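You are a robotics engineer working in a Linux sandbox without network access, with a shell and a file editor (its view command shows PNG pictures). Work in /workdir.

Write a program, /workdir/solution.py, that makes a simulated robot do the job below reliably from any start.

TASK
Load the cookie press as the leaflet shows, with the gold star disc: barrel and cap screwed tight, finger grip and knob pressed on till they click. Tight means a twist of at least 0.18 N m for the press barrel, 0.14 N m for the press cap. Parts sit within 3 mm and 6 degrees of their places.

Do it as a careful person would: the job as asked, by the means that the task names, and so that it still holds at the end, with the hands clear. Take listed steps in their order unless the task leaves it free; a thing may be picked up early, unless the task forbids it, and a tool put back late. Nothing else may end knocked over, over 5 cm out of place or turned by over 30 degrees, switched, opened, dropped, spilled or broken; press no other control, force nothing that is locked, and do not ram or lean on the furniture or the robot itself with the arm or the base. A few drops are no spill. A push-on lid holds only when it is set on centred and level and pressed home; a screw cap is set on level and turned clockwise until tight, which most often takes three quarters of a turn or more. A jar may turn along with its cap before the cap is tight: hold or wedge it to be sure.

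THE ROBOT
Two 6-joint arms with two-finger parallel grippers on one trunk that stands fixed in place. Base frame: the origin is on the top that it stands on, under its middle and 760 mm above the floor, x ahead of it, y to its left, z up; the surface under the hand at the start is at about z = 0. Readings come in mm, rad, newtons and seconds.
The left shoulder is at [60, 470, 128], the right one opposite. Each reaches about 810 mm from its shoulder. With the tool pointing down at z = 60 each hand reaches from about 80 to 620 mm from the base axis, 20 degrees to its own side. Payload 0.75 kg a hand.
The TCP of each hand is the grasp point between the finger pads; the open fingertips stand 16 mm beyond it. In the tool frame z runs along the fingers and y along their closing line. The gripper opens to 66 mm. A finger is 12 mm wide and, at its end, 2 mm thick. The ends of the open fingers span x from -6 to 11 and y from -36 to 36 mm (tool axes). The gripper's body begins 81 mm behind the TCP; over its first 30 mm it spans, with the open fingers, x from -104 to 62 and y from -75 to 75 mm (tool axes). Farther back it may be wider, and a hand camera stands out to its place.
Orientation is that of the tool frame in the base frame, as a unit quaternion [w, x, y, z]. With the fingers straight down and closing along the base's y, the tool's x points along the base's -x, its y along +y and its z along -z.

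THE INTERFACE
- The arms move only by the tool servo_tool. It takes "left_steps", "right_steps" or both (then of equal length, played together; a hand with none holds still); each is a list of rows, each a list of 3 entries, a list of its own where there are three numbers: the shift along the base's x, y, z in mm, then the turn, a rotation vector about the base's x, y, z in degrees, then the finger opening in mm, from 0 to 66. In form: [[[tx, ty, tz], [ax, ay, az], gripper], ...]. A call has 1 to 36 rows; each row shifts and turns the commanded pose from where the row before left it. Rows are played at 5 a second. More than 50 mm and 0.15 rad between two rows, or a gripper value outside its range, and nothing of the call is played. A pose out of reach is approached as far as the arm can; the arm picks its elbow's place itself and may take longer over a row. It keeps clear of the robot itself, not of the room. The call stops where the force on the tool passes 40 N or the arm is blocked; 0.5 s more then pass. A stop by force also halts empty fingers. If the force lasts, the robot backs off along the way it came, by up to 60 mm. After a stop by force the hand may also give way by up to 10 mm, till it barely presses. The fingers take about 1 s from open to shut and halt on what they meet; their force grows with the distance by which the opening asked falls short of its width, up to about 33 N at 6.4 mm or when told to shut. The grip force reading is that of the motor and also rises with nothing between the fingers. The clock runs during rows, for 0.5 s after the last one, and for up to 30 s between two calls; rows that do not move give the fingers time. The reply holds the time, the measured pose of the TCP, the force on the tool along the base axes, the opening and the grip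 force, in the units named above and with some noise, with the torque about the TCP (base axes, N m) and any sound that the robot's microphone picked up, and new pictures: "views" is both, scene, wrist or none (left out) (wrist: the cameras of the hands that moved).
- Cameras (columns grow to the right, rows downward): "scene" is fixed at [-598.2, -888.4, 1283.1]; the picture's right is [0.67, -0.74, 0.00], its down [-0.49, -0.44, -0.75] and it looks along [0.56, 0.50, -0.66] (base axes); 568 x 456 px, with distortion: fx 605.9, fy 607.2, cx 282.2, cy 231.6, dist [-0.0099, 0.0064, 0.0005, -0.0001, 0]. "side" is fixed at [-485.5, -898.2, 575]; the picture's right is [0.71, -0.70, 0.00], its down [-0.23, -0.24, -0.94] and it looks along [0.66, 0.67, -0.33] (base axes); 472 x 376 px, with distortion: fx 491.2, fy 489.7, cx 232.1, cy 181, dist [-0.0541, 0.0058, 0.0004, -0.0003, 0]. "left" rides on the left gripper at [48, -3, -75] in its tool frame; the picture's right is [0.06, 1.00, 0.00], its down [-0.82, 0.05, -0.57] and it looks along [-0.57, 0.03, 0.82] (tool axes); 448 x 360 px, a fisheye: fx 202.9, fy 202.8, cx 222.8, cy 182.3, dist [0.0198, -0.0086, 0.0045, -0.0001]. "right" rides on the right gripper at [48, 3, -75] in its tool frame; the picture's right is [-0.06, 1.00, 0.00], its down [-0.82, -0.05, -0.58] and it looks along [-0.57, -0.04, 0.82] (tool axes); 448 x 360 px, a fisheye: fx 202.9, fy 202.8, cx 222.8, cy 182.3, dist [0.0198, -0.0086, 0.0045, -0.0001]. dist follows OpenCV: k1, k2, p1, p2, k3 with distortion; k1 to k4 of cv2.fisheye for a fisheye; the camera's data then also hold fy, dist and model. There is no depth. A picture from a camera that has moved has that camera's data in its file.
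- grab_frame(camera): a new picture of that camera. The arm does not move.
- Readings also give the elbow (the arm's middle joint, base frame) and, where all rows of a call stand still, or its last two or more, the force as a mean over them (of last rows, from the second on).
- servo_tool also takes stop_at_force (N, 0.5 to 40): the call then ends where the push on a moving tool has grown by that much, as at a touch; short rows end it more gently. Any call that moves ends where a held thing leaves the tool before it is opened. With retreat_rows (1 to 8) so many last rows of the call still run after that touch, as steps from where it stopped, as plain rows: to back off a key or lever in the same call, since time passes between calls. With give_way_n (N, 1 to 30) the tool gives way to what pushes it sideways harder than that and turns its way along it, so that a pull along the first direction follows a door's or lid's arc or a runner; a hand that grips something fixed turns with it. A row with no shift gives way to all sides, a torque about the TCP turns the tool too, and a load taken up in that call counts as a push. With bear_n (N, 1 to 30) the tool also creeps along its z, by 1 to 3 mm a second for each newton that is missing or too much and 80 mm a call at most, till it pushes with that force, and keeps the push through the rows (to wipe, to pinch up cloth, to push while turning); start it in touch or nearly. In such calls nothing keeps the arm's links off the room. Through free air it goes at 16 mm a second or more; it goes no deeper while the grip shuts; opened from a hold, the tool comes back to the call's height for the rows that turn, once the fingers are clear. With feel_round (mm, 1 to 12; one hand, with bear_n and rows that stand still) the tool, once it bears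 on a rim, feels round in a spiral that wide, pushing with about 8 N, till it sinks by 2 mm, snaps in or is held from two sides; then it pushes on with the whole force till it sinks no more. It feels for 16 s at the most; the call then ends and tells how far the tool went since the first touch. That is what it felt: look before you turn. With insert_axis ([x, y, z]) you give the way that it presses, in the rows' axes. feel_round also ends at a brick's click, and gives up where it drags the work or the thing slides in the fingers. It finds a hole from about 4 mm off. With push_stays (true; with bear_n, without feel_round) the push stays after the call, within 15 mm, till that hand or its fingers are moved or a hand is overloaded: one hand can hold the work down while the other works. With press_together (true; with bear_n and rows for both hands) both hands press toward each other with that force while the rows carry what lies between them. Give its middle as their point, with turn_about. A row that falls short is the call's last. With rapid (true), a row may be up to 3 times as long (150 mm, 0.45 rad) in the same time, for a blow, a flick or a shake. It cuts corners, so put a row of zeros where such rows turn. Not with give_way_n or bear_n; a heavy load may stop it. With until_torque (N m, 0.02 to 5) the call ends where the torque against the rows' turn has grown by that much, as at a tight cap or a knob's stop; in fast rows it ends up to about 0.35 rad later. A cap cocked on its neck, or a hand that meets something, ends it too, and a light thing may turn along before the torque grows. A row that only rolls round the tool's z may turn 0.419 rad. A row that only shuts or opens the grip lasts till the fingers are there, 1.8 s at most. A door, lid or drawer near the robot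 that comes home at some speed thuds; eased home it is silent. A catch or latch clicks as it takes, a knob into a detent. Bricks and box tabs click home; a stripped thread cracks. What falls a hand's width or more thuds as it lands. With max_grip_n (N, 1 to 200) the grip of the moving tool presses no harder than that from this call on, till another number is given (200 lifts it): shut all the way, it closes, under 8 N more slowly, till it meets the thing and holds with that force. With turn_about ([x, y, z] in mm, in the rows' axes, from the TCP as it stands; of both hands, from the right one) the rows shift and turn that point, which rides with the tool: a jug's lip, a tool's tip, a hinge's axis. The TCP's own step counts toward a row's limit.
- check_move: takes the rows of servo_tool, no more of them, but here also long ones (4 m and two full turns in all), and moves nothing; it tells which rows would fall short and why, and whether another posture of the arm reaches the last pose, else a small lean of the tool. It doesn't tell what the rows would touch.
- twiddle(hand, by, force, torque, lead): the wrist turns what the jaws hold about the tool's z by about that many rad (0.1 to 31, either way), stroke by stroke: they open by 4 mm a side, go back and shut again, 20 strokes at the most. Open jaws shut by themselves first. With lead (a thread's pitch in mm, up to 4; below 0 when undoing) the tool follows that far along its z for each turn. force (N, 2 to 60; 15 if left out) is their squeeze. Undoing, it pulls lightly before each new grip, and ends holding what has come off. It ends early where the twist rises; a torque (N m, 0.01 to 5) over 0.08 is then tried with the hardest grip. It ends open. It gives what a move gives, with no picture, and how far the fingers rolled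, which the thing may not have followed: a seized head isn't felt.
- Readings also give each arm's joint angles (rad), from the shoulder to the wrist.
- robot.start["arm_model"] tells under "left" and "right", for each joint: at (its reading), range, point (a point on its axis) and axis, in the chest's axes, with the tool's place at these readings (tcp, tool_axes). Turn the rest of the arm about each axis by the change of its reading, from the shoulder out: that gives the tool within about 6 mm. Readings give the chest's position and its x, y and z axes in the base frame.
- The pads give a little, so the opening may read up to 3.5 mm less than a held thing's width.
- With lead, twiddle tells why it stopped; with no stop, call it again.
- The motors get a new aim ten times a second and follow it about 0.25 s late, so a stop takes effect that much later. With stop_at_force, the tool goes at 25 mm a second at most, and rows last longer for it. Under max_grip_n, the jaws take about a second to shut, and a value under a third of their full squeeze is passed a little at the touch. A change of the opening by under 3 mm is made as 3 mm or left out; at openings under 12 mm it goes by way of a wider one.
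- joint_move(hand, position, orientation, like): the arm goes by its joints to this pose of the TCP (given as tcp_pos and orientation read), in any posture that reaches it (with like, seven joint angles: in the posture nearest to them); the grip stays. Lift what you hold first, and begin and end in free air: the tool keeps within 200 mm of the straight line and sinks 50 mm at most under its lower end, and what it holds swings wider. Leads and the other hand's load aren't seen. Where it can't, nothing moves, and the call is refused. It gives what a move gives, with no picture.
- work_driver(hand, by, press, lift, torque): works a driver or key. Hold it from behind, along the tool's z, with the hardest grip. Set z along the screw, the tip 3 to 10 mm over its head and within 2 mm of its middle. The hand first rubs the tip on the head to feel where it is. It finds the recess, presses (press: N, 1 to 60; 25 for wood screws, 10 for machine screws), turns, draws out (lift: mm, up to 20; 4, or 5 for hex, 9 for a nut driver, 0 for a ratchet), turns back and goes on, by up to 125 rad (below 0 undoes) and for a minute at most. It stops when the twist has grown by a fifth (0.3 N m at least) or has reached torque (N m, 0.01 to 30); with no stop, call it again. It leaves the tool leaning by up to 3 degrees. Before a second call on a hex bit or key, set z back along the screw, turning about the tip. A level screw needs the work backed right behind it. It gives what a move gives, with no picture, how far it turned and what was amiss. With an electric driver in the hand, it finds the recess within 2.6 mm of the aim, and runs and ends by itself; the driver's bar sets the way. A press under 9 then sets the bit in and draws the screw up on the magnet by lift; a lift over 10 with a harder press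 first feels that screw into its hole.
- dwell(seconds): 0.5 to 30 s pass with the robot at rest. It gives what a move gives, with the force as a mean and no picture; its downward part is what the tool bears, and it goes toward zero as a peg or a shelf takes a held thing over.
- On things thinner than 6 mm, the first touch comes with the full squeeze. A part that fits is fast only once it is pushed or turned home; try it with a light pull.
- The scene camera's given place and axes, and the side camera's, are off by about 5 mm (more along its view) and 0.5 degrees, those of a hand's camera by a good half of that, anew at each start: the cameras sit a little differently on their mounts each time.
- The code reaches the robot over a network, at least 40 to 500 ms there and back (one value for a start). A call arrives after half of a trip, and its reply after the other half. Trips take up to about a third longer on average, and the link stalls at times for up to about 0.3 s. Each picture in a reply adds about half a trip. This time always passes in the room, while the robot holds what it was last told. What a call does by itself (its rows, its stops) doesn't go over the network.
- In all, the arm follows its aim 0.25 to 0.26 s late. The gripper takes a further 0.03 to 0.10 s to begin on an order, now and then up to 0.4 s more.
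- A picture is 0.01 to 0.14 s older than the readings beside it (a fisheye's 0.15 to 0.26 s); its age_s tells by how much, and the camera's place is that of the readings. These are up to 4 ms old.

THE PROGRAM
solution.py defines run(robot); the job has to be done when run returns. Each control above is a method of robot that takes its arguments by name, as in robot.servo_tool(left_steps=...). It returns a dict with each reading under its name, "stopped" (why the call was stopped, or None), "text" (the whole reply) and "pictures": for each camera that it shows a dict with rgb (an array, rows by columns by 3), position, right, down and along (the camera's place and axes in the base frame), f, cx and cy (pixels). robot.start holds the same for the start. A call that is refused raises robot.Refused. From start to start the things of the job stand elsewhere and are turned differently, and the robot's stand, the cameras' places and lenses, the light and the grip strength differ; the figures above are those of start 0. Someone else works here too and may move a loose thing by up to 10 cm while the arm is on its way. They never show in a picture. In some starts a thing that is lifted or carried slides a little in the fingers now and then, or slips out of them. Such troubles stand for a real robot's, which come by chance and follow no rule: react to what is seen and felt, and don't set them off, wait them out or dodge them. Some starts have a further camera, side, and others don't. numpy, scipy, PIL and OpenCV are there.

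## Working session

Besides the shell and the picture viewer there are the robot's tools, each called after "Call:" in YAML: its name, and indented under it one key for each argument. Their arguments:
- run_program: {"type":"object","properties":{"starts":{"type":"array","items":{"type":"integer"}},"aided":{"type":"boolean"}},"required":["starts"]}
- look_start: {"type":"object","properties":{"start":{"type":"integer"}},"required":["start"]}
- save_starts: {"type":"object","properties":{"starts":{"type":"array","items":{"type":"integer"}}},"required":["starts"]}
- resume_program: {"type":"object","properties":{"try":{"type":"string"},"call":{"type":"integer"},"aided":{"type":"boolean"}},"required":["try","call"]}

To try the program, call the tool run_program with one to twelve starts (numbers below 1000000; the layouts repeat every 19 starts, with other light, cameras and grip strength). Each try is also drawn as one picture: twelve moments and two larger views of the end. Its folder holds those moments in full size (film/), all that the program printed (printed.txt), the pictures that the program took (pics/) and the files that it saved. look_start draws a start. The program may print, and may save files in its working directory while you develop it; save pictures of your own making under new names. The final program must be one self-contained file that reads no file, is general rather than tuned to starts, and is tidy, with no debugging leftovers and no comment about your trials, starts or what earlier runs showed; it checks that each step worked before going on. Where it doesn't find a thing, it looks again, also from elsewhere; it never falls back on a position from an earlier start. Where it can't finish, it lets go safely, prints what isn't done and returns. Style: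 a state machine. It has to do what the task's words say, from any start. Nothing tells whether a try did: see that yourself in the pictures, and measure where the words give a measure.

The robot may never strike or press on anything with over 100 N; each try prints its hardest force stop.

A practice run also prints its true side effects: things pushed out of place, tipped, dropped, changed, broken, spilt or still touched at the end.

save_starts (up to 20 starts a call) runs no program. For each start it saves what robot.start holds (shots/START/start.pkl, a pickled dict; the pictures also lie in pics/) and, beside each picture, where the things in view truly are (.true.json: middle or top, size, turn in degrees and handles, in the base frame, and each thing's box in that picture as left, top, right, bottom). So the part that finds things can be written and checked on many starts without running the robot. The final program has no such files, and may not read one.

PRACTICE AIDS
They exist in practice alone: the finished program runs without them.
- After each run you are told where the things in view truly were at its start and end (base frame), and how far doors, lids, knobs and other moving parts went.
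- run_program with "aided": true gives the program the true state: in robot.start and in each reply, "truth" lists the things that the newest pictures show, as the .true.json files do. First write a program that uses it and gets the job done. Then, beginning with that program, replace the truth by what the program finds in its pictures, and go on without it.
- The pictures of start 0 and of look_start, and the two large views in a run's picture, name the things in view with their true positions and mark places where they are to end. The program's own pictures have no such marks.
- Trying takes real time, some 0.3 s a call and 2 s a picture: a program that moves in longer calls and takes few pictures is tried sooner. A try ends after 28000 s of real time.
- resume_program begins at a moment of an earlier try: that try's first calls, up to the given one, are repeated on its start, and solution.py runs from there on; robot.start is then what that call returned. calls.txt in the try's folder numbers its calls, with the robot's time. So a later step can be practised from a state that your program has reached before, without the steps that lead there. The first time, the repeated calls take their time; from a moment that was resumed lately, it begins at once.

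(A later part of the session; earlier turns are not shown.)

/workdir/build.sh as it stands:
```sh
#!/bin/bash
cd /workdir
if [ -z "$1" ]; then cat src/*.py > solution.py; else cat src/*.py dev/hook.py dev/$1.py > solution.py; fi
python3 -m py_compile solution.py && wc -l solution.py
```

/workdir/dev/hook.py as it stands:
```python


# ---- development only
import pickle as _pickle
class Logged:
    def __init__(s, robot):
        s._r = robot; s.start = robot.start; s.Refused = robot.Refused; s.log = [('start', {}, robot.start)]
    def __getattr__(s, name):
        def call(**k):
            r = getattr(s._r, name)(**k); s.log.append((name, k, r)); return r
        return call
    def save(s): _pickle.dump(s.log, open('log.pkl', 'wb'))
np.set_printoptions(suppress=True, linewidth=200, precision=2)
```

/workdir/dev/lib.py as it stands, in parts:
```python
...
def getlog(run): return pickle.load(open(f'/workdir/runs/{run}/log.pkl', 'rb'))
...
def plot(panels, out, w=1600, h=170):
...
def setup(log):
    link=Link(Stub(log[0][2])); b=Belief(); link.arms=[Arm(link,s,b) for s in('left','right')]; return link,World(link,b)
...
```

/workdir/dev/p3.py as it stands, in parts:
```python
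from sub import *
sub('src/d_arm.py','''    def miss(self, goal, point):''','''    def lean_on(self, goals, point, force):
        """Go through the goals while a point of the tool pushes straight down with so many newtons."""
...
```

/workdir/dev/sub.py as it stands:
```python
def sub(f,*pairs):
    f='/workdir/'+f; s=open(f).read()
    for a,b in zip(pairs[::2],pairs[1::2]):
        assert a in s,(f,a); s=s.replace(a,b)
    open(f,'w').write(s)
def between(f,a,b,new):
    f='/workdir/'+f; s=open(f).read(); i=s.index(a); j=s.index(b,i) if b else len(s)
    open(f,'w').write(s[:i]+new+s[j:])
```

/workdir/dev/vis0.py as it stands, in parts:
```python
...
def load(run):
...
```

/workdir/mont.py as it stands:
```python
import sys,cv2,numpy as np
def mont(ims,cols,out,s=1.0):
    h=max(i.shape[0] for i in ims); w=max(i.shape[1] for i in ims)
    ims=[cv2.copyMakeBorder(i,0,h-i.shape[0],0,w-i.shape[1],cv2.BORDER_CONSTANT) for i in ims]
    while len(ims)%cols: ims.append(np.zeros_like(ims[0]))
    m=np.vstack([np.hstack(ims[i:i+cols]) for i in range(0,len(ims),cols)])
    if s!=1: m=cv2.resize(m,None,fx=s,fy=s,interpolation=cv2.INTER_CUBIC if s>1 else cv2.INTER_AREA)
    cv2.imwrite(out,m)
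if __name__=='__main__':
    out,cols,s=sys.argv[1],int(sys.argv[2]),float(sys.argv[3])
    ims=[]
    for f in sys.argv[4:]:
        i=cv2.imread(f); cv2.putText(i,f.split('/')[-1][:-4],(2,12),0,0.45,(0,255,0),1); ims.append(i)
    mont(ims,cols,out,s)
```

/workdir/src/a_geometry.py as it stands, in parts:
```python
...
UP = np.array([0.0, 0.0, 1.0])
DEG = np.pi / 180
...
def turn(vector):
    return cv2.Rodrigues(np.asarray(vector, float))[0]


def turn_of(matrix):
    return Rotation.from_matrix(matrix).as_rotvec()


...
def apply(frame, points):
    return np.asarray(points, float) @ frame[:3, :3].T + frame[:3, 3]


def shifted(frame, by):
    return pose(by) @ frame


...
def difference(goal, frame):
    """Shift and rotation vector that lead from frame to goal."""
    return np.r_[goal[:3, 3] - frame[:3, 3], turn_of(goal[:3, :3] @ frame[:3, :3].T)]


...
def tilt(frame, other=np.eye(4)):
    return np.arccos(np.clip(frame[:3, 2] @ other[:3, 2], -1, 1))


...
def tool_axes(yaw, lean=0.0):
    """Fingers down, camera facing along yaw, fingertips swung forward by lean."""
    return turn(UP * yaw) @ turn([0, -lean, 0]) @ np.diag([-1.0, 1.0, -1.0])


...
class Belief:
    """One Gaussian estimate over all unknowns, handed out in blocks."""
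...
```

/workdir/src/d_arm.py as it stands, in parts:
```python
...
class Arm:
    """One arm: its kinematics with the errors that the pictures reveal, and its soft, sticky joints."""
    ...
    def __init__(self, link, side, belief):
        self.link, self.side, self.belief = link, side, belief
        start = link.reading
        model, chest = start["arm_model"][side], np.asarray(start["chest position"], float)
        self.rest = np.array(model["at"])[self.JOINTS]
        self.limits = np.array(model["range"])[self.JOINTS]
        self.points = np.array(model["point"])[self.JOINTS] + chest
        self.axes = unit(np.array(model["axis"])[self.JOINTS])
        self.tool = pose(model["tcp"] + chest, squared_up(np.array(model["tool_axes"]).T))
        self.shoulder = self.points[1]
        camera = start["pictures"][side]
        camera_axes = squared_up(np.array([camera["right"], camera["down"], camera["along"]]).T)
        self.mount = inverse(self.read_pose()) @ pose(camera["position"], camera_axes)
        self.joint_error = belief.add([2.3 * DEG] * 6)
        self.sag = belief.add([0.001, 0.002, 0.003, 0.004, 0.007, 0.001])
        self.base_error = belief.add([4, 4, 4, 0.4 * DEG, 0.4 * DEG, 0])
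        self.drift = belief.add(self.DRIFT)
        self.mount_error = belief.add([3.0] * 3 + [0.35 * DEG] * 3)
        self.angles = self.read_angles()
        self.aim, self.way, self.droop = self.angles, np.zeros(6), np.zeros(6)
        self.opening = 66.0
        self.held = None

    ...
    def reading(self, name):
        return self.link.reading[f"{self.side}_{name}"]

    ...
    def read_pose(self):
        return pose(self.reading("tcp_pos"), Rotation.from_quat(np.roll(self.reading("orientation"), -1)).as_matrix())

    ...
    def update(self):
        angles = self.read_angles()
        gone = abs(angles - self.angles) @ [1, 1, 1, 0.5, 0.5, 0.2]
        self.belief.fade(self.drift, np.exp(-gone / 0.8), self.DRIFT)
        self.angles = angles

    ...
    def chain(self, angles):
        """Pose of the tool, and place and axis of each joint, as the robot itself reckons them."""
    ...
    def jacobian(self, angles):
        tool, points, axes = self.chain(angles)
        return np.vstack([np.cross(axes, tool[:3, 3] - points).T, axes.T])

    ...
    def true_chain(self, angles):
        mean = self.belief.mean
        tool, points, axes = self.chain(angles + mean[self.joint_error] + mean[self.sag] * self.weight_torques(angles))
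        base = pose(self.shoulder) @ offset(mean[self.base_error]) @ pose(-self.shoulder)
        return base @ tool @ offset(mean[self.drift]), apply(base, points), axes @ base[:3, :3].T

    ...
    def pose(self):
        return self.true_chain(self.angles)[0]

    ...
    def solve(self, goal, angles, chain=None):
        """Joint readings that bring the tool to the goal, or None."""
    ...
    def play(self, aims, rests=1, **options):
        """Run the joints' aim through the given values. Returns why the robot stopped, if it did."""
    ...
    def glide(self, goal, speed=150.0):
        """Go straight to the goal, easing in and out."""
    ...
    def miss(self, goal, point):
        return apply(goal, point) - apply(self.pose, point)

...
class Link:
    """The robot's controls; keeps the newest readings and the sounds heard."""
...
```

View /workdir/runs/008_start3/film.png

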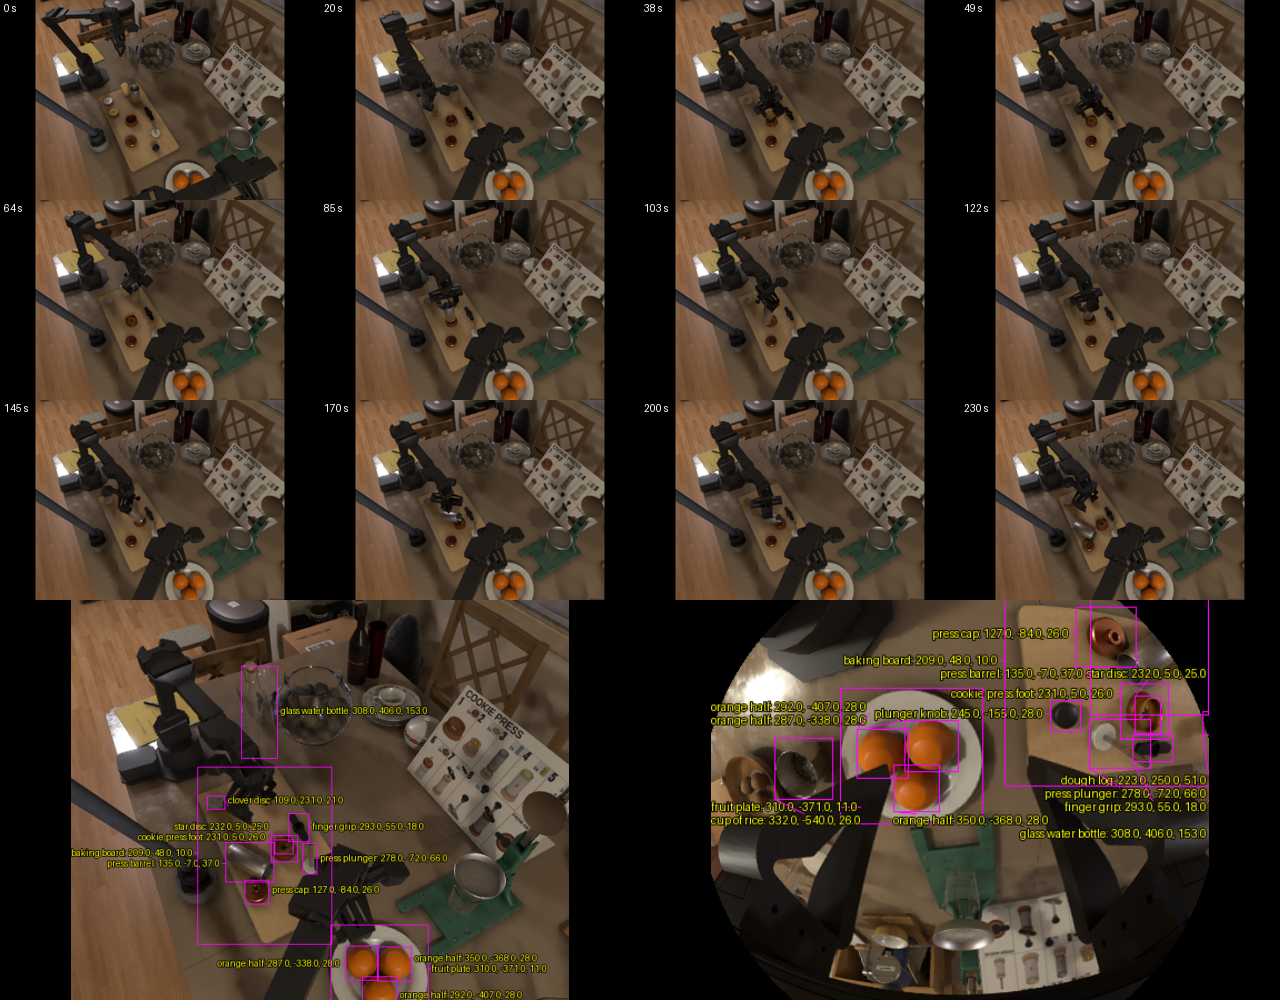

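```bash
cd /workdir/dev; cat >> lib.py <<'E'
def joint_log(log, side='left'):
    link,w=setup(log); a=link.arms[side=='right']; cmd=a.chain(a.angles)[0]; aim=a.angles.copy(); out=[]
    for i,(n,k,r) in enumerate(log):
        if n!='servo_tool': continue
        link.reading=r; a.update()
        if side+'_steps' not in k: continue
        for sh,tu,g in k[side+'_steps']:
            cmd=pose(cmd[:3,3]+sh,turn(np.array(tu)*DEG)@cmd[:3,:3]); aim=a.solve(cmd,aim,a.chain)
        J=a.jacobian(a.angles); J[:3]/=1000
        tau=J.T@np.r_[r[side+'_ft_force'],r[side+'_wrist_torque']]
        out.append((i,aim.copy(),a.angles.copy(),tau,len(k[side+'_steps'])))
    return out
E
cat > t14.py <<'E'
from lib import *
np.set_printoptions(formatter={'float':lambda v:'%6.1f'%v})
log=getlog('008_start3'); o=joint_log(log)
for p,c in zip(o,o[1:]):
    if c[0]<64: print('%3d'%c[0],'%2d'%c[4],'daim',np.clip((c[1]-p[1])*1e3,-99,99)[:5],'dq',np.clip((c[2]-p[2])*1e3,-99,99)[:5],'lag',((c[1]-c[2])*1e3)[:5],'tau/K',(-c[3]/Arm.STIFFNESS*1e3)[:5])
E
python3 t14.py
```

```text
  3  7 daim [  99.0   81.3  -82.6   -3.8  -16.5] dq [  99.0   89.5  -93.4   -5.9   -6.4] lag [   1.0   -3.0    2.5    1.6   -2.3] tau/K [   0.2   -1.1   -4.2   -0.7   -8.0]
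  4  9 daim [  99.0   99.0  -99.0    8.2  -99.0] dq [  99.0   99.0  -99.0    5.1  -99.0] lag [   2.2   -3.8   -2.0    4.7   -6.0] tau/K [   2.8   -0.9   -4.8    2.2  -15.4]
  6  9 daim [   1.6   99.0  -99.0  -58.6  -99.0] dq [   4.5   99.0  -99.0  -55.7  -99.0] lag [  -0.7    0.3  -10.5    1.8    1.1] tau/K [   1.7   -0.3   -4.5   -0.4  -18.3]
  8 11 daim [  99.0  -99.0   99.0   -1.6  -99.0] dq [  99.0  -99.0   99.0   -3.1  -99.0] lag [   4.7  -14.6   -1.1    3.3    4.2] tau/K [   2.8   -2.2   -0.6    2.0    4.6]
  9 10 daim [   4.9   99.0   99.0    5.6  -99.0] dq [  12.2   99.0   99.0    1.6  -99.0] lag [  -2.5    9.3   -1.3    7.3   -1.3] tau/K [   1.0    2.1    2.3    2.2    0.6]
 11  6 daim [   5.2   76.1   36.2   -5.3  -99.0] dq [   4.4   81.5   35.0   -4.3  -99.0] lag [  -1.7    4.0   -0.0    6.3   -1.9] tau/K [   1.8    2.0    0.7    1.5   -3.0]
 13  3 daim [   1.1    8.0    7.6    7.4  -18.5] dq [   0.2    7.5    8.0    5.7  -19.2] lag [  -0.8    4.4   -0.5    7.9   -1.2] tau/K [  -0.7    2.2    1.6    0.6   -0.6]
 14  3 daim [   0.7   12.6    7.4   -5.5  -19.4] dq [   0.1   10.1    8.8    0.4  -19.7] lag [  -0.3    6.9   -1.8    2.1   -0.9] tau/K [  -3.3    1.9    1.3   -0.9   -0.8]
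 15  3 daim [   0.6    6.5    1.8   -1.8   -8.0] dq [   0.5    6.5    2.4   -4.7   -6.8] lag [  -0.1    7.0   -2.4    5.0   -2.1] tau/K [  -0.6    2.1    0.7    0.1   -2.7]
 16  3 daim [   0.3    0.0   -0.0    6.5   -2.1] dq [   0.0    1.7    0.9    2.3   -3.0] lag [   0.2    5.3   -3.2    9.3   -1.1] tau/K [   0.1    3.0    1.2    0.9   -2.9]
 18  3 daim [   0.0    0.0    0.0    0.0    0.0] dq [   0.4    0.1   -0.2    4.3    0.4] lag [  -0.2    5.2   -3.1    4.9   -1.5] tau/K [   3.9    6.4    3.3    0.9   -2.9]
 20  7 daim [  -5.0  -99.0  -74.7   -5.7   99.0] dq [  -2.2  -86.1  -59.4   -5.4   99.0] lag [  -3.0  -12.7  -18.4    4.7    8.4] tau/K [   1.1   -4.3   -1.6   -0.4    4.5]
 22  3 daim [  -0.5  -23.6  -26.1   -0.3   49.8] dq [  -1.2  -21.1  -30.2   -0.0   50.4] lag [  -2.3  -15.2  -14.3    4.4    7.7] tau/K [  -2.8   -3.6   -1.4   -3.0    4.3]
 23 13 daim [ -99.0   99.0  -99.0   -4.1   99.0] dq [ -99.0   99.0  -99.0    5.3   99.0] lag [  -1.1    0.5  -13.5   -5.0    3.4] tau/K [  -2.1   -1.2   -5.9   -2.2  -14.3]
 25  6 daim [  10.3   25.6   58.3  -18.9  -91.2] dq [   1.6   21.1   52.9   -9.1  -92.5] lag [   7.6    5.0   -8.1  -14.8    4.7] tau/K [   1.9    2.4    1.2   -0.1   -1.4]
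 27  3 daim [   6.7    7.5    8.0  -11.7  -15.3] dq [   5.4    7.0    9.5  -16.0  -15.3] lag [   9.0    5.5   -9.7  -10.5    4.7] tau/K [   0.2    4.0    2.2   -0.4   -1.1]
 28  3 daim [   2.1    4.4    3.4    6.6   -9.5] dq [   6.3    5.2    1.1   -0.8   -6.4] lag [   4.7    4.6   -7.3   -3.2    1.6] tau/K [  -2.1    2.9    1.7   -1.8   -0.8]
 30  3 daim [  -8.1    1.1    6.9    3.2  -10.7] dq [  -2.0    1.1    4.3    8.2   -9.2] lag [  -1.4    4.6   -4.7   -8.2    0.1] tau/K [  -1.4   18.4   10.5   -1.4    0.6]
 31  3 daim [  -2.9    1.3    4.9   -8.2   -5.8] dq [  -0.3    0.2    0.2    0.0   -3.6] lag [  -3.9    5.7    0.0  -16.4   -2.1] tau/K [  -8.5   17.5   11.0   -6.0    4.1]
 32  3 daim [   0.0    0.0    0.0    0.0    0.0] dq [ -10.2   -0.9    0.1   -3.7   -0.2] lag [   6.3    6.6   -0.1  -12.6   -1.9] tau/K [   1.2   19.8   10.6   -1.8   -0.8]
 33  5 daim [  -1.0  -68.0  -75.3   -0.0   99.0] dq [  -0.7  -36.7  -58.2   -5.4   99.0] lag [   6.1  -24.7  -17.1   -7.2    9.5] tau/K [   3.3   -6.3   -1.7   -0.0    6.3]
 35  7 daim [  -2.4  -63.9  -99.0    0.0   99.0] dq [  -1.5  -69.3  -99.0    0.8   99.0] lag [   5.2  -19.4  -20.1   -8.0    6.3] tau/K [  -1.9   -5.2   -1.8   -0.9    5.1]
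 36  9 daim [ -99.0  -99.0   99.0   21.3  -83.3] dq [ -99.0  -99.0   99.0   14.5  -77.8] lag [  -1.8  -17.1   -3.5   -1.1    0.8] tau/K [  -1.6   -0.7    4.8    1.0   13.5]
 38  6 daim [  -5.7   42.5   99.0    1.7  -99.0] dq [  -9.2   19.9   99.0    5.0  -99.0] lag [   1.6    5.5   -4.2   -4.4    5.0] tau/K [  -4.4    3.5    2.8   -1.3   -0.4]
 40  3 daim [   6.7    9.6   11.2   -7.1  -12.6] dq [   0.4    7.1   13.4   -0.0  -11.7] lag [   7.9    8.0   -6.4  -11.5    4.1] tau/K [   5.6    2.5    1.4    3.8   -2.6]
 41  3 daim [   2.8    8.1   11.3   -2.9  -19.5] dq [   1.0    7.2   11.3   -4.9  -18.9] lag [   9.7    9.0   -6.3   -9.5    3.5] tau/K [   0.6    1.9    1.2   -0.1   -1.9]
 42  3 daim [   2.1    6.7   13.6    5.6  -19.6] dq [   4.5   11.4    9.9    5.1  -17.1] lag [   7.3    4.3   -2.7   -9.1    1.0] tau/K [   6.9    3.7    1.9    5.0   -2.8]
 43  3 daim [  -5.8    1.6   16.5   -7.4  -21.1] dq [  -0.6    5.2   11.2   -4.1  -16.4] lag [   2.1    0.7    2.6  -12.4   -3.7] tau/K [   3.1    2.0    1.4    0.8   -1.1]
 44  3 daim [  -1.3    2.9   18.0   -0.0  -23.7] dq [  -0.9    1.9   20.0   -0.4  -21.8] lag [   1.7    1.7    0.6  -12.0   -5.6] tau/K [   1.9    3.1    1.2    0.2   -3.5]
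 45  3 daim [  -0.3    4.8    7.5   -0.0  -16.5] dq [  -1.5    2.0   10.5   -1.8  -21.8] lag [   2.9    4.4   -2.4  -10.2   -0.2] tau/K [   1.5    2.1    2.6    0.4    2.3]
 46  3 daim [   4.8    1.0   -0.0    6.6    5.1] dq [   0.1   -0.6    3.3    3.7   -0.3] lag [   7.6    6.0   -5.7   -7.3    5.2] tau/K [   0.9    2.5    2.3    1.4    0.9]
 48  3 daim [   0.0    0.0    0.0    0.0    0.0] dq [   0.5    3.8   -0.9    0.3    3.4] lag [   7.2    2.2   -4.8   -7.6    1.8] tau/K [   5.5    2.3    0.9    4.4   -3.0]
 50  7 daim [  -4.6  -60.4  -99.0    0.0   99.0] dq [  -1.2  -33.9  -99.0   -2.0   99.0] lag [   3.8  -24.3  -10.3   -5.6    3.2] tau/K [  -1.2   -5.5   -2.5   -1.2    4.3]
 52  4 daim [  -0.5  -13.4  -61.6   -0.0   75.1] dq [  -0.7  -14.3  -57.0   -0.5   70.8] lag [   4.0  -23.4  -15.0   -5.0    7.5] tau/K [  -1.2   -6.0   -1.5   -0.7    9.0]
 53 35 daim [  99.0   99.0  -99.0    0.3   82.1] dq [  99.0   99.0  -99.0  -15.0   99.0] lag [  -0.7  -16.0    7.1   10.3  -19.8] tau/K [   5.1   -4.0   -7.8    1.9  -16.1]
 55  6 daim [ -11.3  -22.9   99.0   16.0  -99.0] dq [  -2.5   -2.4   99.0    9.8  -99.0] lag [  -9.5  -36.5    8.5   16.5  -15.0] tau/K [  -0.8   -2.3    6.3    1.0   22.2]
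 57  3 daim [  -6.0    0.0    5.6    6.6   -6.0] dq [  -5.9    0.5    1.7    6.2   -2.6] lag [  -9.6  -37.0   12.4   16.8  -18.4] tau/K [  -6.0   -2.6    5.8   -1.3   21.2]
 58  3 daim [  -0.6   -0.0   13.0    1.2  -13.9] dq [  -1.0   -0.7   15.5    0.5  -12.1] lag [  -9.1  -36.3    9.9   17.5  -20.2] tau/K [  -4.3   -3.4    5.3   -1.0   21.0]
 60  3 daim [   4.2    0.0   -0.0    1.3   -4.2] dq [   0.0    0.0    0.0    0.0    0.0] lag [  -5.0  -36.3    9.9   18.8  -24.3] tau/K [  -0.1   -3.5    4.0    0.4   17.4]
 62  3 daim [  -0.4   24.6    3.2   -5.3    8.3] dq [  -0.1    0.5    6.7    1.7    0.2] lag [  -5.2  -12.2    6.4   11.8  -16.3] tau/K [  -2.2   -3.0   -4.8   -1.6   -7.7]
 63  3 daim [   0.3    6.8    8.7   -0.0  -10.6] dq [   1.1    1.8    6.5   -0.2  -12.6] lag [  -6.0   -7.2    8.6   11.9  -14.2] tau/K [  -8.2    9.5    8.3   -2.0    6.7]
```

```bash
cd /workdir/dev; cat > t15.py <<'E'
from lib import *
np.set_printoptions(formatter={'float':lambda v:'%6.1f'%v})
for s in range(0,19,3):
    st=pickle.load(open(f'../shots/{s}/start.pkl','rb'))
    print(s,*[(st[a+'_tcp_pos'],st[a+'_orientation']) for a in('left','right')])
log=getlog('008_start3'); link,w=setup(log); a=link.arms[0]; P0=a.read_pose(); print('start tilt',turn_of(tool_axes(0).T@P0[:3,:3])*1e3)
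o=joint_log(log); A=[];B=[]
for i,aim,q,tau,n in o:
    C=a.chain(aim)[0]; M=a.chain(q)[0]; d=difference(M,C)
    if i>=62 and i%5==0: print(i,'q6 %.2f'%q[5],d[:3],d[3:]*1e3,'tool',C[:3,:3].T@d[3:]*1e3)
    if i>=62: A.append(np.c_[C[:3,:3],np.eye(3)][:2][:,[0,1,3,4]]); B.append(d[3:5])
x=np.linalg.lstsq(np.vstack(A),np.hstack(B),rcond=None)[0]; print('delta,const',x*1e3,'res',np.std(np.vstack(A)@x-np.hstack(B))*1e3)
E
python3 t15.py
```

```text
0 ([403.1, 391.8, 257.8], [-0.008, -0.002, 1.0, 0.003]) ([287.9, -12.5, 224.2], [-0.005, -0.003, 1.0, -0.007])
3 ([248.8, 336.2, 260.1], [-0.005, 0.001, 1.0, 0.003]) ([395.8, -470.6, 203.2], [-0.006, -0.001, 1.0, -0.001])
6 ([347.4, 476.1, 311.1], [-0.007, 0.003, 1.0, 0.001]) ([395.4, -469.5, 203.5], [-0.006, -0.002, 1.0, 0.001])
9 ([304.9, 287.2, 344.2], [-0.005, 0.001, 1.0, 0.005]) ([395.1, -470.9, 202.7], [-0.007, 0.0, 1.0, -0.002])
12 ([277.3, 312.8, 310.6], [-0.006, 0.001, 1.0, 0.003]) ([289.2, 2.3, 224.3], [-0.004, -0.001, 1.0, -0.007])
15 ([298.8, 293.0, 306.6], [-0.005, 0.001, 1.0, 0.005]) ([395.1, -469.9, 202.8], [-0.007, 0.0, 1.0, -0.001])
18 ([346.6, 458.8, 259.6], [-0.007, 0.003, 1.0, 0.001]) ([395.7, -470.6, 253.8], [-0.008, -0.001, 1.0, -0.001])
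start tilt [  -6.0   10.0    2.0]
65 q6 2.50 [  -2.1   -1.4    2.3] [   5.4   -4.1    8.4] tool [   1.7   -7.0   -8.1]
70 q6 1.90 [  -0.5    0.3    1.1] [   3.2   -7.8    5.1] tool [   1.5   -8.5   -4.8]
75 q6 1.30 [   2.7   -0.3    1.8] [ -11.6  -10.3   16.5] tool [  10.6  -10.7  -17.0]
80 q6 0.82 [  -0.2   -0.1    1.8] [ -13.3   -3.6   17.7] tool [   9.0   -9.3  -18.3]
85 q6 0.22 [  -2.7   -0.2    1.9] [ -13.8    7.5   11.8] tool [  12.5   -8.4  -12.6]
90 q6 -0.26 [  -4.3   -0.9    1.1] [ -13.6   13.7   11.6] tool [  13.5  -13.0  -12.4]
95 q6 -0.87 [  -3.7    0.0    0.4] [  -0.3   19.1    1.2] tool [  15.6  -11.1   -1.4]
100 q6 -1.45 [  -1.4    1.5    1.4] [  11.6   17.6   23.1] tool [  18.0  -11.7  -22.7]
105 q6 -1.94 [   0.3    1.9    1.4] [  18.2   12.8   17.4] tool [  17.4  -14.7  -16.6]
110 q6 -2.53 [   3.2    1.5    1.7] [  20.5    3.8   21.7] tool [  13.9  -16.9  -20.6]
115 q6 1.73 [   1.5    1.5  -11.3] [  26.5   -3.3   -3.6] tool [ -22.7  -13.5    5.6]
120 q6 2.39 [   1.3    2.1   -0.1] [  16.1  -11.5    9.6] tool [   1.8  -20.2   -8.5]
125 q6 1.79 [  -3.6   -0.5    4.3] [  -2.0   -9.0    1.2] tool [   5.6   -7.3   -1.2]
135 q6 0.70 [  -5.8   -0.5    4.3] [ -11.8   -0.3   -0.3] tool [   9.3   -7.2   -0.4]
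140 q6 0.10 [  -6.4   -0.6    4.1] [ -15.9    7.5   -1.5] tool [  12.5  -12.5    0.5]
145 q6 -0.39 [  -6.2   -1.0    4.1] [ -11.7   14.2   -4.7] tool [  12.4  -13.8    3.9]
150 q6 -0.99 [  -5.2   -0.3    4.1] [  -1.8   17.1   -0.9] tool [  11.4  -12.9    0.6]
155 q6 -1.58 [  -5.0    0.5    4.1] [  10.2   18.1    3.6] tool [  14.2  -15.3   -3.2]
160 q6 -2.06 [  -3.6    0.4    4.2] [  13.5   11.5    2.8] tool [  10.4  -14.5   -2.1]
165 q6 -2.65 [  -6.2   -2.0    4.3] [   8.9    8.8    2.5] tool [  -0.6  -12.6   -2.1]
delta,const [   9.7  -14.3    5.4    4.5] res 7.476164004694333
```

```bash
cd /workdir/dev; cat > p4.py <<'E'
from sub import *
sub('src/d_arm.py',
"""        self.aim, self.way, self.droop = self.angles, np.zeros(6), np.zeros(6)
""","""        self.aim = self.solve(pose(self.reading("tcp_pos"), tool_axes(0)), self.angles, self.chain)
        self.way, self.droop = np.zeros(6), np.zeros(6)
""")
E
python3 p4.py
cat > e8.py <<'E'
import itertools
def creep2(self, goal, point, comp, gain, pen, rows_n=1):
    tool, points, axes = self.true_chain(self.angles)
    error = difference(goal @ pose(point), tool @ pose(point)); error[:2] *= gain
    weight = 1 / np.array([0.15, 0.15, 0.4, 0.5 * DEG, 0.5 * DEG, 1.0 * DEG])
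    rows = np.vstack([np.vstack([np.cross(axes, apply(tool, point) - points).T, axes.T]) * weight[:, None], np.eye(6) / 0.02])
    rhs = np.r_[error * weight, np.zeros(6)]; best = (np.inf,)
    for free in itertools.product((True, False), repeat=5):
        free = np.array(free + (True,)); step = np.zeros(6)
        step[free] = np.linalg.lstsq(rows[:, free], rhs, rcond=None)[0]
        cost = np.sum((rows @ step - rhs) ** 2) + (step * self.way < 0) @ pen
        if cost < best[0]: best = (cost, step)
    step = best[1]; way = np.where(step != 0, np.sign(step), self.way)
    aim = self.aim + step + (way - self.way) * self.SLACK * comp; self.way = way
    self.play([self.aim + (aim - self.aim) * (k + 1) / rows_n for k in range(rows_n)])
def run(robot):
    robot = Logged(robot)
    try:
        link = Link(robot); belief = Belief()
        L, R = link.arms = [Arm(link, s, belief) for s in ('left', 'right')]
        p = L.pose; L.glide(shifted(p, [0, 0, max(0, 370 - p[2, 3])]))
        R.glide(pose([240, -300, 230], tool_axes(0)))
        L.glide(pose([200, 250, 370], tool_axes(0))); L.glide(pose([200, 40, 260], tool_axes(0)))
        pt = np.array([2, 0, 105.]); hi = np.array([4, 20, 12, 3, 3, 0.]); lo = np.array([0, 20, 12, 0, 0, 0.])
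        for name, comp, gain, pen, n, dz in (('A', 1, 1, hi, 1, .7), ('B', .5, 1, hi, 1, .7), ('C', .5, 1, lo, 1, .7), ('D', 1, .5, lo, 1, .7), ('E', .5, 1, hi, 4, .7), ('F', .5, 1, hi, 1, 1.5), ('G', .5, 1, hi, 1, 0)):
            g = pose([200, 40, 205], tool_axes(0)); L.glide(shifted(g, UP * 25)); L.glide(g, 60); E = []; E2 = []
            for i in range(30 if dz < 1 else 18):
                z = L.pose[2, 3]; goal = shifted(g, UP * (z - dz - g[2, 3]))
                creep2(L, goal, pt, comp, gain, pen, n); E.append(L.miss(goal, pt)); E2.append(tilt(L.pose, g) / DEG)
            E = np.array(E); print(name, 'rms', np.sqrt((E[4:] ** 2).mean(0)), 'tilt %.1f' % max(E2), 'dist', ' '.join('%d' % (10 * v) for v in np.hypot(E[:, 0], E[:, 1])))
    finally:
        robot.save()
E
cd ..; ./build.sh e8
```

```text
1077 solution.py
```

Call:
run_program:
  starts: [3]
  aided: true

```text
start 3: the program ran to its end; ended at 264 s after 216 calls; force stops 0; side effects: none; picture: runs/009_start3/film.png
truly, at the start (base frame, mm): cookie press foot middle [188.0, 47.0, 26.0], turned -85.0 degrees; star disc middle [116.0, 141.0, 21.0], turned -85.0 degrees; dough log middle [222.0, 250.0, 51.0], turned -85.0 degrees; press plunger middle [278.0, -72.0, 66.0], turned -85.0 degrees; press barrel middle [259.0, 168.0, 70.0], turned -85.0 degrees; press cap middle [147.0, -67.0, 26.0], turned -85.0 degrees; finger grip middle [293.0, 55.0, 18.0], turned -85.0 degrees; plunger knob middle [244.0, -155.0, 28.0], turned -85.0 degrees; wire bail middle [308.0, 406.0, 299.0], turned to 0.0 degrees (shut 0.0, open 115.0); bottle stopper middle [308.0, 406.0, 305.0], turned 24.0 degrees; glass water bottle middle [308.0, 406.0, 153.0], turned 24.0 degrees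; orange half middle [350.0, -368.0, 28.0], turned 4.0 degrees; cup of rice middle [332.0, -540.0, 26.0], turned 4.0 degrees; orange half middle [292.0, -407.0, 28.0], turned 4.0 degrees; cream jug middle [498.0, -618.0, 73.0], turned -156.0 degrees; fruit plate middle [310.0, -371.0, 11.0], turned 4.0 degrees
truly, at the end (base frame, mm): cookie press foot middle [188.0, 47.0, 26.0], turned -85.0 degrees; star disc middle [116.0, 141.0, 21.0], turned -85.0 degrees; dough log middle [222.0, 250.0, 51.0], turned -85.0 degrees; press plunger middle [278.0, -72.0, 66.0], turned -85.0 degrees; press barrel middle [259.0, 168.0, 70.0], turned -85.0 degrees; press cap middle [147.0, -67.0, 26.0], turned -85.0 degrees; finger grip middle [293.0, 55.0, 18.0], turned -85.0 degrees; plunger knob middle [244.0, -155.0, 28.0], turned -85.0 degrees; baking board middle [208.0, 48.0, 10.0], turned -85.0 degrees; orange half middle [287.0, -338.0, 28.0], turned 4.0 degrees; orange half middle [292.0, -407.0, 28.0], turned 4.0 degrees; fruit plate middle [310.0, -371.0, 11.0], turned 4.0 degrees; orange half middle [350.0, -368.0, 28.0], turned 4.0 degrees; clover disc middle [108.0, 231.0, 21.0], turned -85.0 degrees; cup of rice middle [332.0, -540.0, 26.0], turned 4.0 degrees; juice glass middle [568.0, -312.0, 54.0], turned -86.0 degrees
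truly, parts that move: wire bail turns from 0 (shut) to 115 (open) degrees: 0 at the start, 0 to 0 on the way, 0 at the end
A rms [0.44 0.89 0.82] tilt 1.4 dist 5 5 5 19 13 9 12 6 5 5 1 0 4 10 10 10 9 6 6 3 13 10 10 27 4 4 5 5 8 12
B rms [0.78 0.58 0.75] tilt 1.6 dist 6 14 10 13 6 7 7 7 13 9 6 3 14 3 1 7 3 3 15 14 12 11 14 7 1 8 18 4 3 12
C rms [0.56 0.43 0.74] tilt 0.3 dist 4 4 9 4 1 6 5 2 4 6 4 1 1 4 3 3 7 3 4 11 12 8 12 6 7 6 4 4 10 13
D rms [0.76 0.52 0.73] tilt 0.6 dist 16 3 1 5 11 6 5 7 3 3 7 2 5 5 13 9 17 2 3 1 5 6 10 5 3 3 16 13 14 15
E rms [0.55 0.84 0.72] tilt 1.3 dist 3 4 8 8 5 5 1 1 3 8 8 8 16 5 7 5 11 12 8 19 19 5 4 9 9 4 7 6 16 10
F rms [0.76 0.42 0.87] tilt 1.4 dist 7 5 7 5 8 6 8 15 5 7 4 5 14 5 7 4 9 10
G rms [0.41 0.57 0.35] tilt 1.2 dist 5 1 1 6 8 7 1 1 8 8 10 8 5 5 4 4 4 6 6 15 10 5 5 4 4 5 5 0 0 7
```

```bash
cd /workdir/dev; cat > t16.py <<'E'
from lib import *
np.set_printoptions(formatter={'float':lambda v:'%5.1f'%v})
log=getlog('009_start3'); o=joint_log(log)
for p,c in zip(o,o[1:]):
    if 71<=c[0]<=100 or 190<=c[0]<206: print('%3d'%c[0],'daim',np.clip((c[1]-p[1])*1e3,-99,99),'dq',np.clip((c[2]-p[2])*1e3,-99,99),'lag',((c[1]-c[2])*1e3)[:5])
A=np.array([c[1] for c in o[4:]]); Q=np.array([c[2] for c in o[4:]]); 
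plot([[np.clip(A[:,j]-np.median(Q[:,j]),-.05,.05)*1e3,np.clip(Q[:,j]-np.median(Q[:,j]),-.05,.05)*1e3] for j in range(6)],'../v/a.png')
E
python3 t16.py
```

```text
 71 daim [  2.2  -0.7   3.3  -8.4  -1.4  -3.9] dq [ -0.1   0.3   4.7  -6.3  -1.5  -0.2] lag [ -2.5 -21.3  -0.5   6.6  -1.0]
 72 daim [  1.1  -0.6   3.2  -0.9  -4.3  -1.4] dq [  0.0   0.0   0.0   0.0   0.0   0.0] lag [ -1.4 -21.8   2.6   5.7  -5.3]
 73 daim [  1.1  -0.5   3.1  -0.9  -4.3  -1.4] dq [  0.4  -0.3   4.4  -0.5  -8.5  -4.9] lag [ -0.6 -22.1   1.3   5.2  -1.1]
 74 daim [  0.6  -1.2   4.1  -0.3  -0.9   3.4] dq [ -0.4   0.1   7.0   0.6  -5.0  -0.2] lag [  0.4 -23.5  -1.5   4.4   3.0]
 75 daim [  1.0  -1.0   3.9  -0.7  -2.5   1.4] dq [  0.2  -0.6   3.6   0.1  -2.5   0.1] lag [  1.2 -23.9  -1.2   3.6   3.0]
 76 daim [  0.8  -0.7   3.3  -0.8  -2.9   1.4] dq [ -0.3  -0.7   7.5  -0.4  -5.4  -0.2] lag [  2.2 -23.9  -5.4   3.2   5.5]
 77 daim [  1.0  -0.1   2.5  -0.4  -4.1   1.5] dq [  0.7   0.1  -0.1  -0.7  -0.0   0.4] lag [  2.5 -24.1  -2.9   3.4   1.4]
 78 daim [  0.5  -0.2   2.6   2.1  -4.1   1.3] dq [  1.2   0.4   0.2  -0.8  -2.6   0.7] lag [  1.8 -24.7  -0.5   6.3  -0.1]
 79 daim [ -2.3  -0.7   3.4   0.6  -2.5   1.1] dq [  0.1   0.3   1.8  -0.1  -2.3   8.5] lag [ -0.7 -25.7   1.2   6.9  -0.2]
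 80 daim [ -0.3  -0.9   3.7   0.1  -2.2  -5.6] dq [ -0.2  -1.3   3.7   1.8  -1.7  -5.6] lag [ -0.9 -25.4   1.2   5.2  -0.8]
 81 daim [ -0.6  -0.1   2.5  -3.1  -3.0  -0.6] dq [  0.4  -1.5   5.1  -1.8  -4.0   0.2] lag [ -1.8 -24.1  -1.4   4.0   0.2]
 82 daim [ -0.7  -0.0   2.3   2.5  -3.6  -0.6] dq [ -0.2  -0.3   0.4   0.3  -1.8  -0.1] lag [ -2.3 -23.8   0.6   6.1  -1.6]
 83 daim [ -0.6  -0.0   2.3   0.2  -2.2  -0.5] dq [  0.0   0.0   0.0   0.0   0.0   0.0] lag [ -2.9 -23.8   2.9   6.3  -3.9]
 84 daim [ -0.6  -0.0   2.3   0.2  -2.2  -0.5] dq [  0.4  -0.6   4.6   0.1  -4.1   0.3] lag [ -3.9 -23.3   0.6   6.4  -2.0]
 85 daim [ -1.0  -0.0   2.3   0.1  -2.6  -0.7] dq [ -0.2   0.4   2.9  -0.1  -3.8  -0.1] lag [ -4.7 -23.6   0.1   6.6  -0.8]
 86 daim [ -0.8  -0.0   2.3   0.1  -1.7  -0.6] dq [  0.0   0.0   0.0   0.0   0.0   0.0] lag [ -5.5 -23.6   2.4   6.7  -2.5]
 87 daim [ -0.8  -0.0   2.3   0.1  -1.7  -0.6] dq [  0.4  -0.2   8.6  -0.2  -5.8   0.2] lag [ -6.7 -23.4  -3.8   7.1   1.6]
 88 daim [ -1.1  -0.0   2.3   0.3  -4.5  -0.7] dq [ -0.6  -0.4   0.5   0.4  -1.7  -1.2] lag [ -7.2 -23.1  -2.0   7.0  -1.2]
 89 daim [ -0.7  -0.0   2.3   0.1  -3.2  -0.1] dq [ -0.4   0.1  -0.2   0.2  -2.0  -0.2] lag [ -7.5 -23.2   0.5   6.8  -2.4]
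 90 daim [ -0.3  -0.0   2.3  -2.0  -1.1   2.0] dq [ -2.1  -0.4  -0.2  -0.7  -0.5  -2.0] lag [ -5.7 -22.8   3.0   5.5  -3.0]
 91 daim [  3.4  -0.0   2.4   2.9  -0.3   1.1] dq [ -1.0  -0.0   5.0   0.8  -4.2  -0.6] lag [ -1.2 -22.8   0.4   7.6   0.8]
 92 daim [  2.5  -0.0   2.3   0.4  -1.2   1.3] dq [  0.3  -0.5   3.4   1.0  -2.5   0.2] lag [  0.9 -22.3  -0.7   7.0   2.1]
 93 daim [  2.1  -0.0   2.3  -2.5  -2.1   1.2] dq [  0.3   0.3   3.6   0.5   0.4   0.2] lag [  2.7 -22.6  -1.9   4.0  -0.4]
 94 daim [  1.8  -0.0   2.3  -0.9  -6.2   1.1] dq [  2.8   0.6  -0.1  -0.5  -4.1   2.5] lag [  1.7 -23.2   0.4   3.6  -2.4]
 95 daim [ -2.5   0.0   2.3  -0.9  -2.0  -2.1] dq [  0.3  -0.1   0.1   0.1   0.1   0.2] lag [ -1.1 -23.1   2.6   2.6  -4.5]
 96 daim [ -1.0  -0.0   2.3  -1.1  -2.2  -0.2] dq [ -0.5  -0.5   6.5  -0.5  -4.7  -0.3] lag [ -1.6 -22.7  -1.6   2.0  -2.1]
 97 daim [ -0.5  -0.0   2.3  -0.6  -4.1  -0.1] dq [ -0.1   0.1   0.4   0.3  -2.1  -0.1] lag [ -2.0 -22.8   0.3   1.2  -4.1]
 98 daim [ -0.4  -0.0   2.3  -0.8  -2.5  -0.0] dq [  0.0   0.0   0.0   0.0   0.0   0.0] lag [ -2.4 -22.8   2.6   0.3  -6.6]
 99 daim [ -0.4  -0.0   2.3  -0.8  -2.5  -0.0] dq [  0.5  -0.6   1.4   0.5  -3.5   0.3] lag [ -3.4 -22.3   3.6  -1.0  -5.6]
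100 daim [ -0.9  -0.0   2.3  -1.3  -0.3  -0.2] dq [  0.2   0.4   5.4  -7.2  -2.4   0.2] lag [ -4.4 -22.7   0.5   5.0  -3.5]
190 daim [ -0.4  -1.3   2.0   0.4  -1.3  -1.1] dq [ -0.8  -0.5   3.5   0.9  -0.9  -0.5] lag [ -7.0 -31.9  -0.8  10.8  -1.1]
191 daim [  0.0  -0.8   1.2   0.2  -3.0  -1.1] dq [ -0.3  -4.5   5.4   1.4  -9.4  -0.2] lag [ -6.7 -28.1  -5.0   9.5   5.3]
192 daim [ -0.5  -1.9   3.0  -0.0  -0.0  -1.4] dq [ -0.7  -1.3   0.8  -0.0  -0.5  -1.3] lag [ -6.5 -28.8  -2.7   9.5   5.7]
193 daim [ -0.0  -1.8   2.8   0.3  -0.0  -0.8] dq [ -0.1  -3.4   6.8  -0.0  -3.4  -0.1] lag [ -6.4 -27.2  -6.7   9.9   9.2]
194 daim [  0.0   0.0   0.0   0.5  -0.2  -0.8] dq [  0.0   0.0   0.0   0.0   0.0   0.0] lag [ -6.4 -27.2  -6.7  10.3   8.9]
195 daim [  0.0   0.0   0.0   0.5  -0.2  -0.8] dq [  0.3  -0.3   0.5   1.1   1.9  -9.4] lag [ -6.6 -26.9  -7.2   9.7   6.7]
196 daim [ -0.7  -0.0   0.1   0.1  -2.7   6.3] dq [ -0.0   0.0  -0.1  -0.2  -0.0   2.8] lag [ -7.4 -27.0  -7.0  10.0   4.1]
197 daim [ -0.6  -0.0   0.0   0.0  -2.6   2.8] dq [ -0.9  -1.7   1.4  -0.8  -6.9   0.6] lag [ -7.0 -25.3  -8.4  10.8   8.4]
198 daim [ -0.0  -2.3   3.6   1.3  -0.1   2.2] dq [ -1.9   0.5   1.6   1.6   0.4   0.1] lag [ -5.1 -28.0  -6.4  10.5   8.0]
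199 daim [ -0.0  -0.8   1.4   2.5  -0.0   1.1] dq [ -0.0  -0.2   0.2   1.5  -0.5   1.6] lag [ -5.1 -28.6  -5.2  11.5   8.4]
200 daim [ -0.0  -1.1   1.8   1.0  -0.0   0.2] dq [ -0.1  -0.0   0.0   0.2  -0.0   5.1] lag [ -4.9 -29.7  -3.4  12.4   8.4]
201 daim [  0.0  -1.0   1.7   1.0   0.0  -4.7] dq [ -0.1   0.3   0.1   1.9   0.0  -0.0] lag [ -4.8 -31.1  -1.8  11.5   8.4]
202 daim [ -0.4  -0.9   1.5  -0.0   0.0  -3.0] dq [  0.0   0.0   0.0   0.0   0.0   0.0] lag [ -5.2 -32.0  -0.3  11.5   8.4]
203 daim [ -0.4  -0.9   1.5  -0.0   0.0  -3.0] dq [  0.0   0.0   0.0   0.0   0.0   0.0] lag [ -5.6 -32.9   1.2  11.4   8.5]
204 daim [ -0.4  -0.9   1.5  -0.0   0.0  -3.0] dq [ -1.7  -3.5   4.0   1.6  -0.0 -10.5] lag [ -4.3 -30.2  -1.2   9.8   8.5]
205 daim [ -0.0  -0.0   0.1   0.4  -2.2   4.4] dq [  0.0   0.1   0.1  -0.0  -0.1  -0.0] lag [ -4.3 -30.4  -1.3  10.2   6.4]
```

```bash
cd /workdir/dev; cat > t17.py <<'E'
from lib import *
np.set_printoptions(formatter={'float':lambda v:'%5.2f'%v})
log=getlog('009_start3'); acc=np.zeros(6); rows=[]
for i in range(8,len(log)):
    n,k,r=log[i]; p=log[i-1][2]; st=k['left_steps']
    d=np.r_[np.sum([s[0] for s in st],0),np.sum([s[1] for s in st],0)]; acc=acc+d
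    m=np.array(r['left_tcp_pos'])-p['left_tcp_pos']; dj=np.array(r['left_joint angles'])-p['left_joint angles']
    still=abs(m).max()<.11 and abs(dj).max()<.0011
    if len(st)<=5: rows.append((i,still,np.linalg.norm(d[:3]),np.linalg.norm(d[3:]),np.linalg.norm(acc[:3]),np.linalg.norm(acc[3:]),r['time']-p['time']))
    if 80<=i<100: print(i,d,'->',m,dj[[0,1,3,4,5,6]]*1e3,r['time'],r['left_ft_force'])
    if not still: acc=acc*0
R=np.array(rows); S=R[R[:,1]>0]; M=R[R[:,1]==0]
print(len(S),len(M)); print(np.percentile(S[:,2:],[0,25,50,75,100],axis=0)); print(np.percentile(M[:,2:],[0,10,25,50,75,100],axis=0))
E
python3 t17.py
```

```text
80 [ 0.02  0.36 -0.70  0.03  0.01 -0.30] -> [-0.40  0.40 -0.50] [ 0.00  0.00  4.00  2.00 -2.00 -5.00] 95.8 [0.6, -4.4, -0.7]
81 [ 0.86  0.17 -0.69  0.02 -0.18  0.00] -> [ 0.10  0.30 -0.90] [ 0.00 -3.00  5.00 -2.00 -3.00  0.00] 96.9 [1.4, -6.3, 1.3]
82 [-0.07 -0.32 -0.68 -0.12  0.11  0.01] -> [ 0.10 -0.20  0.00] [ 0.00  0.00  0.00  0.00 -2.00  0.00] 98.0 [1.7, -6.4, 0.9]
83 [ 0.21  0.07 -0.69  0.00  0.01  0.00] -> [ 0.00  0.00  0.00] [ 0.00  0.00  0.00  0.00  0.00  0.00] 99.0 [3.0, -5.5, 0.5]
84 [ 0.21  0.07 -0.69  0.00  0.01  0.00] -> [-0.30  0.10 -1.10] [ 0.00  0.00  4.00  0.00 -5.00  0.00] 100.1 [1.9, -8.6, 0.9]
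85 [ 0.44  0.07 -0.69 -0.02 -0.00  0.02] -> [ 0.20 -0.20 -1.00] [ 0.00  0.00  3.00  0.00 -4.00  0.00] 101.1 [2.0, -7.1, 1.6]
86 [ 0.28  0.20 -0.70  0.03  0.02  0.01] -> [ 0.00  0.00  0.00] [ 0.00  0.00  0.00  0.00  0.00  0.00] 102.2 [2.2, -7.3, 2.3]
87 [ 0.28  0.20 -0.70  0.03  0.02  0.01] -> [-0.30  0.50 -2.50] [ 0.00  0.00  9.00  0.00 -5.00  0.00] 103.3 [2.7, -8.1, 1.5]
88 [ 0.55 -0.29 -0.67 -0.12 -0.02  0.02] -> [ 0.20 -0.10  0.00] [ 0.00  0.00  0.00  0.00 -2.00 -2.00] 104.3 [1.5, -3.3, -0.3]
89 [ 0.33 -0.10 -0.69 -0.05 -0.01  0.03] -> [ 0.30 -0.40  0.00] [ 0.00  0.00  0.00  0.00 -2.00  0.00] 105.4 [1.2, -5.8, 0.9]
90 [ 0.45  0.40 -0.70  0.10 -0.09  0.14] -> [ 1.00  0.20  0.30] [-4.00  0.00  0.00  0.00 -1.00 -2.00] 106.4 [1.5, -5.6, 1.7]
91 [-2.13 -0.28 -0.71  0.06  0.19 -0.13] -> [ 0.30  0.30 -1.50] [ 0.00  0.00  5.00  0.00 -4.00  0.00] 107.5 [2.1, -6.9, 0.0]
92 [-1.20 -0.16 -0.70  0.05  0.04 -0.07] -> [-0.40  0.10 -0.80] [ 0.00  0.00  4.00  2.00 -2.00  0.00] 108.6 [1.0, -3.8, -0.3]
93 [-0.44 -0.10 -0.69  0.06 -0.13 -0.05] -> [-0.50  0.70 -1.20] [ 0.00  0.00  3.00  0.00  0.00  0.00] 109.6 [1.2, -5.1, 0.5]
94 [-0.35 -0.93 -0.66 -0.20 -0.12 -0.04] -> [-0.80 -1.20 -0.30] [ 4.00  0.00  0.00  0.00 -3.00  2.00] 110.7 [2.3, -4.6, 1.1]
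95 [ 1.23  0.45 -0.69  0.03 -0.05  0.02] -> [-0.20  0.00  0.00] [ 0.00  0.00  0.00  0.00  0.00  0.00] 111.7 [2.2, -4.7, 1.3]
96 [ 0.62  0.22 -0.69  0.02 -0.06  0.05] -> [ 0.20  0.50 -1.70] [ 0.00  0.00  7.00  0.00 -5.00  0.00] 112.8 [2.4, -6.3, 1.5]
97 [ 0.44 -0.24 -0.68 -0.09 -0.06  0.03] -> [ 0.10 -0.30 -0.20] [ 0.00  0.00  0.00  0.00 -2.00  0.00] 113.8 [1.6, -7.1, 1.7]
98 [ 0.35  0.08 -0.69  0.00 -0.05  0.02] -> [ 0.00  0.00  0.00] [ 0.00  0.00  0.00  0.00  0.00  0.00] 114.9 [1.6, -6.4, 0.8]
99 [ 0.35  0.08 -0.69  0.00 -0.05  0.02] -> [-0.20 -0.50 -0.10] [ 0.00  0.00  2.00  0.00 -4.00  0.00] 116.0 [1.7, -6.3, 1.9]
28 177
[[ 0.11  0.01  0.11  0.01  1.00]
 [ 0.48  0.07  0.50  0.07  1.00]
 [ 0.79  0.14  0.80  0.15  1.10]
 [ 0.91  0.19  0.95  0.27  1.13]
 [ 1.24  0.43  1.81  0.43  1.80]]
[[ 0.11  0.00  0.22  0.00  1.00]
 [ 0.70  0.06  0.72  0.07  1.00]
 [ 0.77  0.10  0.79  0.11  1.00]
 [ 0.91  0.17  1.01  0.18  1.10]
 [ 1.27  0.27  1.54  0.30  1.10]
 [56.03  1.76 56.03  1.76  1.70]]
```

```bash
cd /workdir/dev; cat > e8.py <<'E'
def creep3(self, goal, point, comp, gain, dead, joints):
    tool, points, axes = self.true_chain(self.angles)
    error = self.miss(goal, point); J = np.cross(axes, apply(tool, point) - points).T
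    step = np.zeros(6); step[joints] = np.linalg.solve(J[:, joints], error)
    for j in joints:
        if j != 1: step[j] *= gain * (abs(step[j]) * np.linalg.norm(J[:, j]) > dead)
    way = np.where(step != 0, np.sign(step), self.way)
    aim = self.aim + step + (way - self.way) * self.SLACK * np.array([comp, 1, 1, comp, comp, 1]); self.way = way
    self.play([aim])
def run(robot):
    robot = Logged(robot)
    try:
        link = Link(robot); belief = Belief()
        L, R = link.arms = [Arm(link, s, belief) for s in ('left', 'right')]
        p = L.pose; L.glide(shifted(p, [0, 0, max(0, 370 - p[2, 3])]))
        R.glide(pose([240, -300, 230], tool_axes(0)))
        L.glide(pose([200, 250, 370], tool_axes(0))); L.glide(pose([200, 40, 260], tool_axes(0)))
        pt = np.array([2, 0, 65.]); W = [1, 3, 4]
        for name, comp, gain, dead, joints, dz in (('H', 0, 0, 0, W, 1), ('L', 0, 0, 0, W, 2.5), ('I', .5, 1, .25, W, 1), ('J', 0, 1, .25, W, 1), ('K', .5, .6, .1, W, 1), ('M', .5, 1, .25, [0, 1, 4], 1), ('N', .5, 1, .25, W, 2.5), ('O', 1, 1, .35, W, 1)):
            g = pose([200, 40, 205], tool_axes(0)); L.glide(shifted(g, UP * 25)); L.glide(g, 60); E = []; E2 = []
            for i in range(26 if dz < 2 else 11):
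                z = L.pose[2, 3]; goal = shifted(g, UP * (z - dz - g[2, 3]))
                creep3(L, goal, pt, comp, gain, dead, joints); E.append(L.miss(goal, pt)); E2.append(tilt(L.pose, g) / DEG)
            E = np.array(E); print(name, 'rms', np.sqrt((E[3:] ** 2).mean(0)), 'step', np.diff(E, axis=0).std(0), 'tilt %.1f' % max(E2), 'dist', ' '.join('%d' % (10 * v) for v in np.hypot(E[:, 0], E[:, 1])))
    finally:
        robot.save()
E
cd ..; ./build.sh e8
```

```text
1071 solution.py
```

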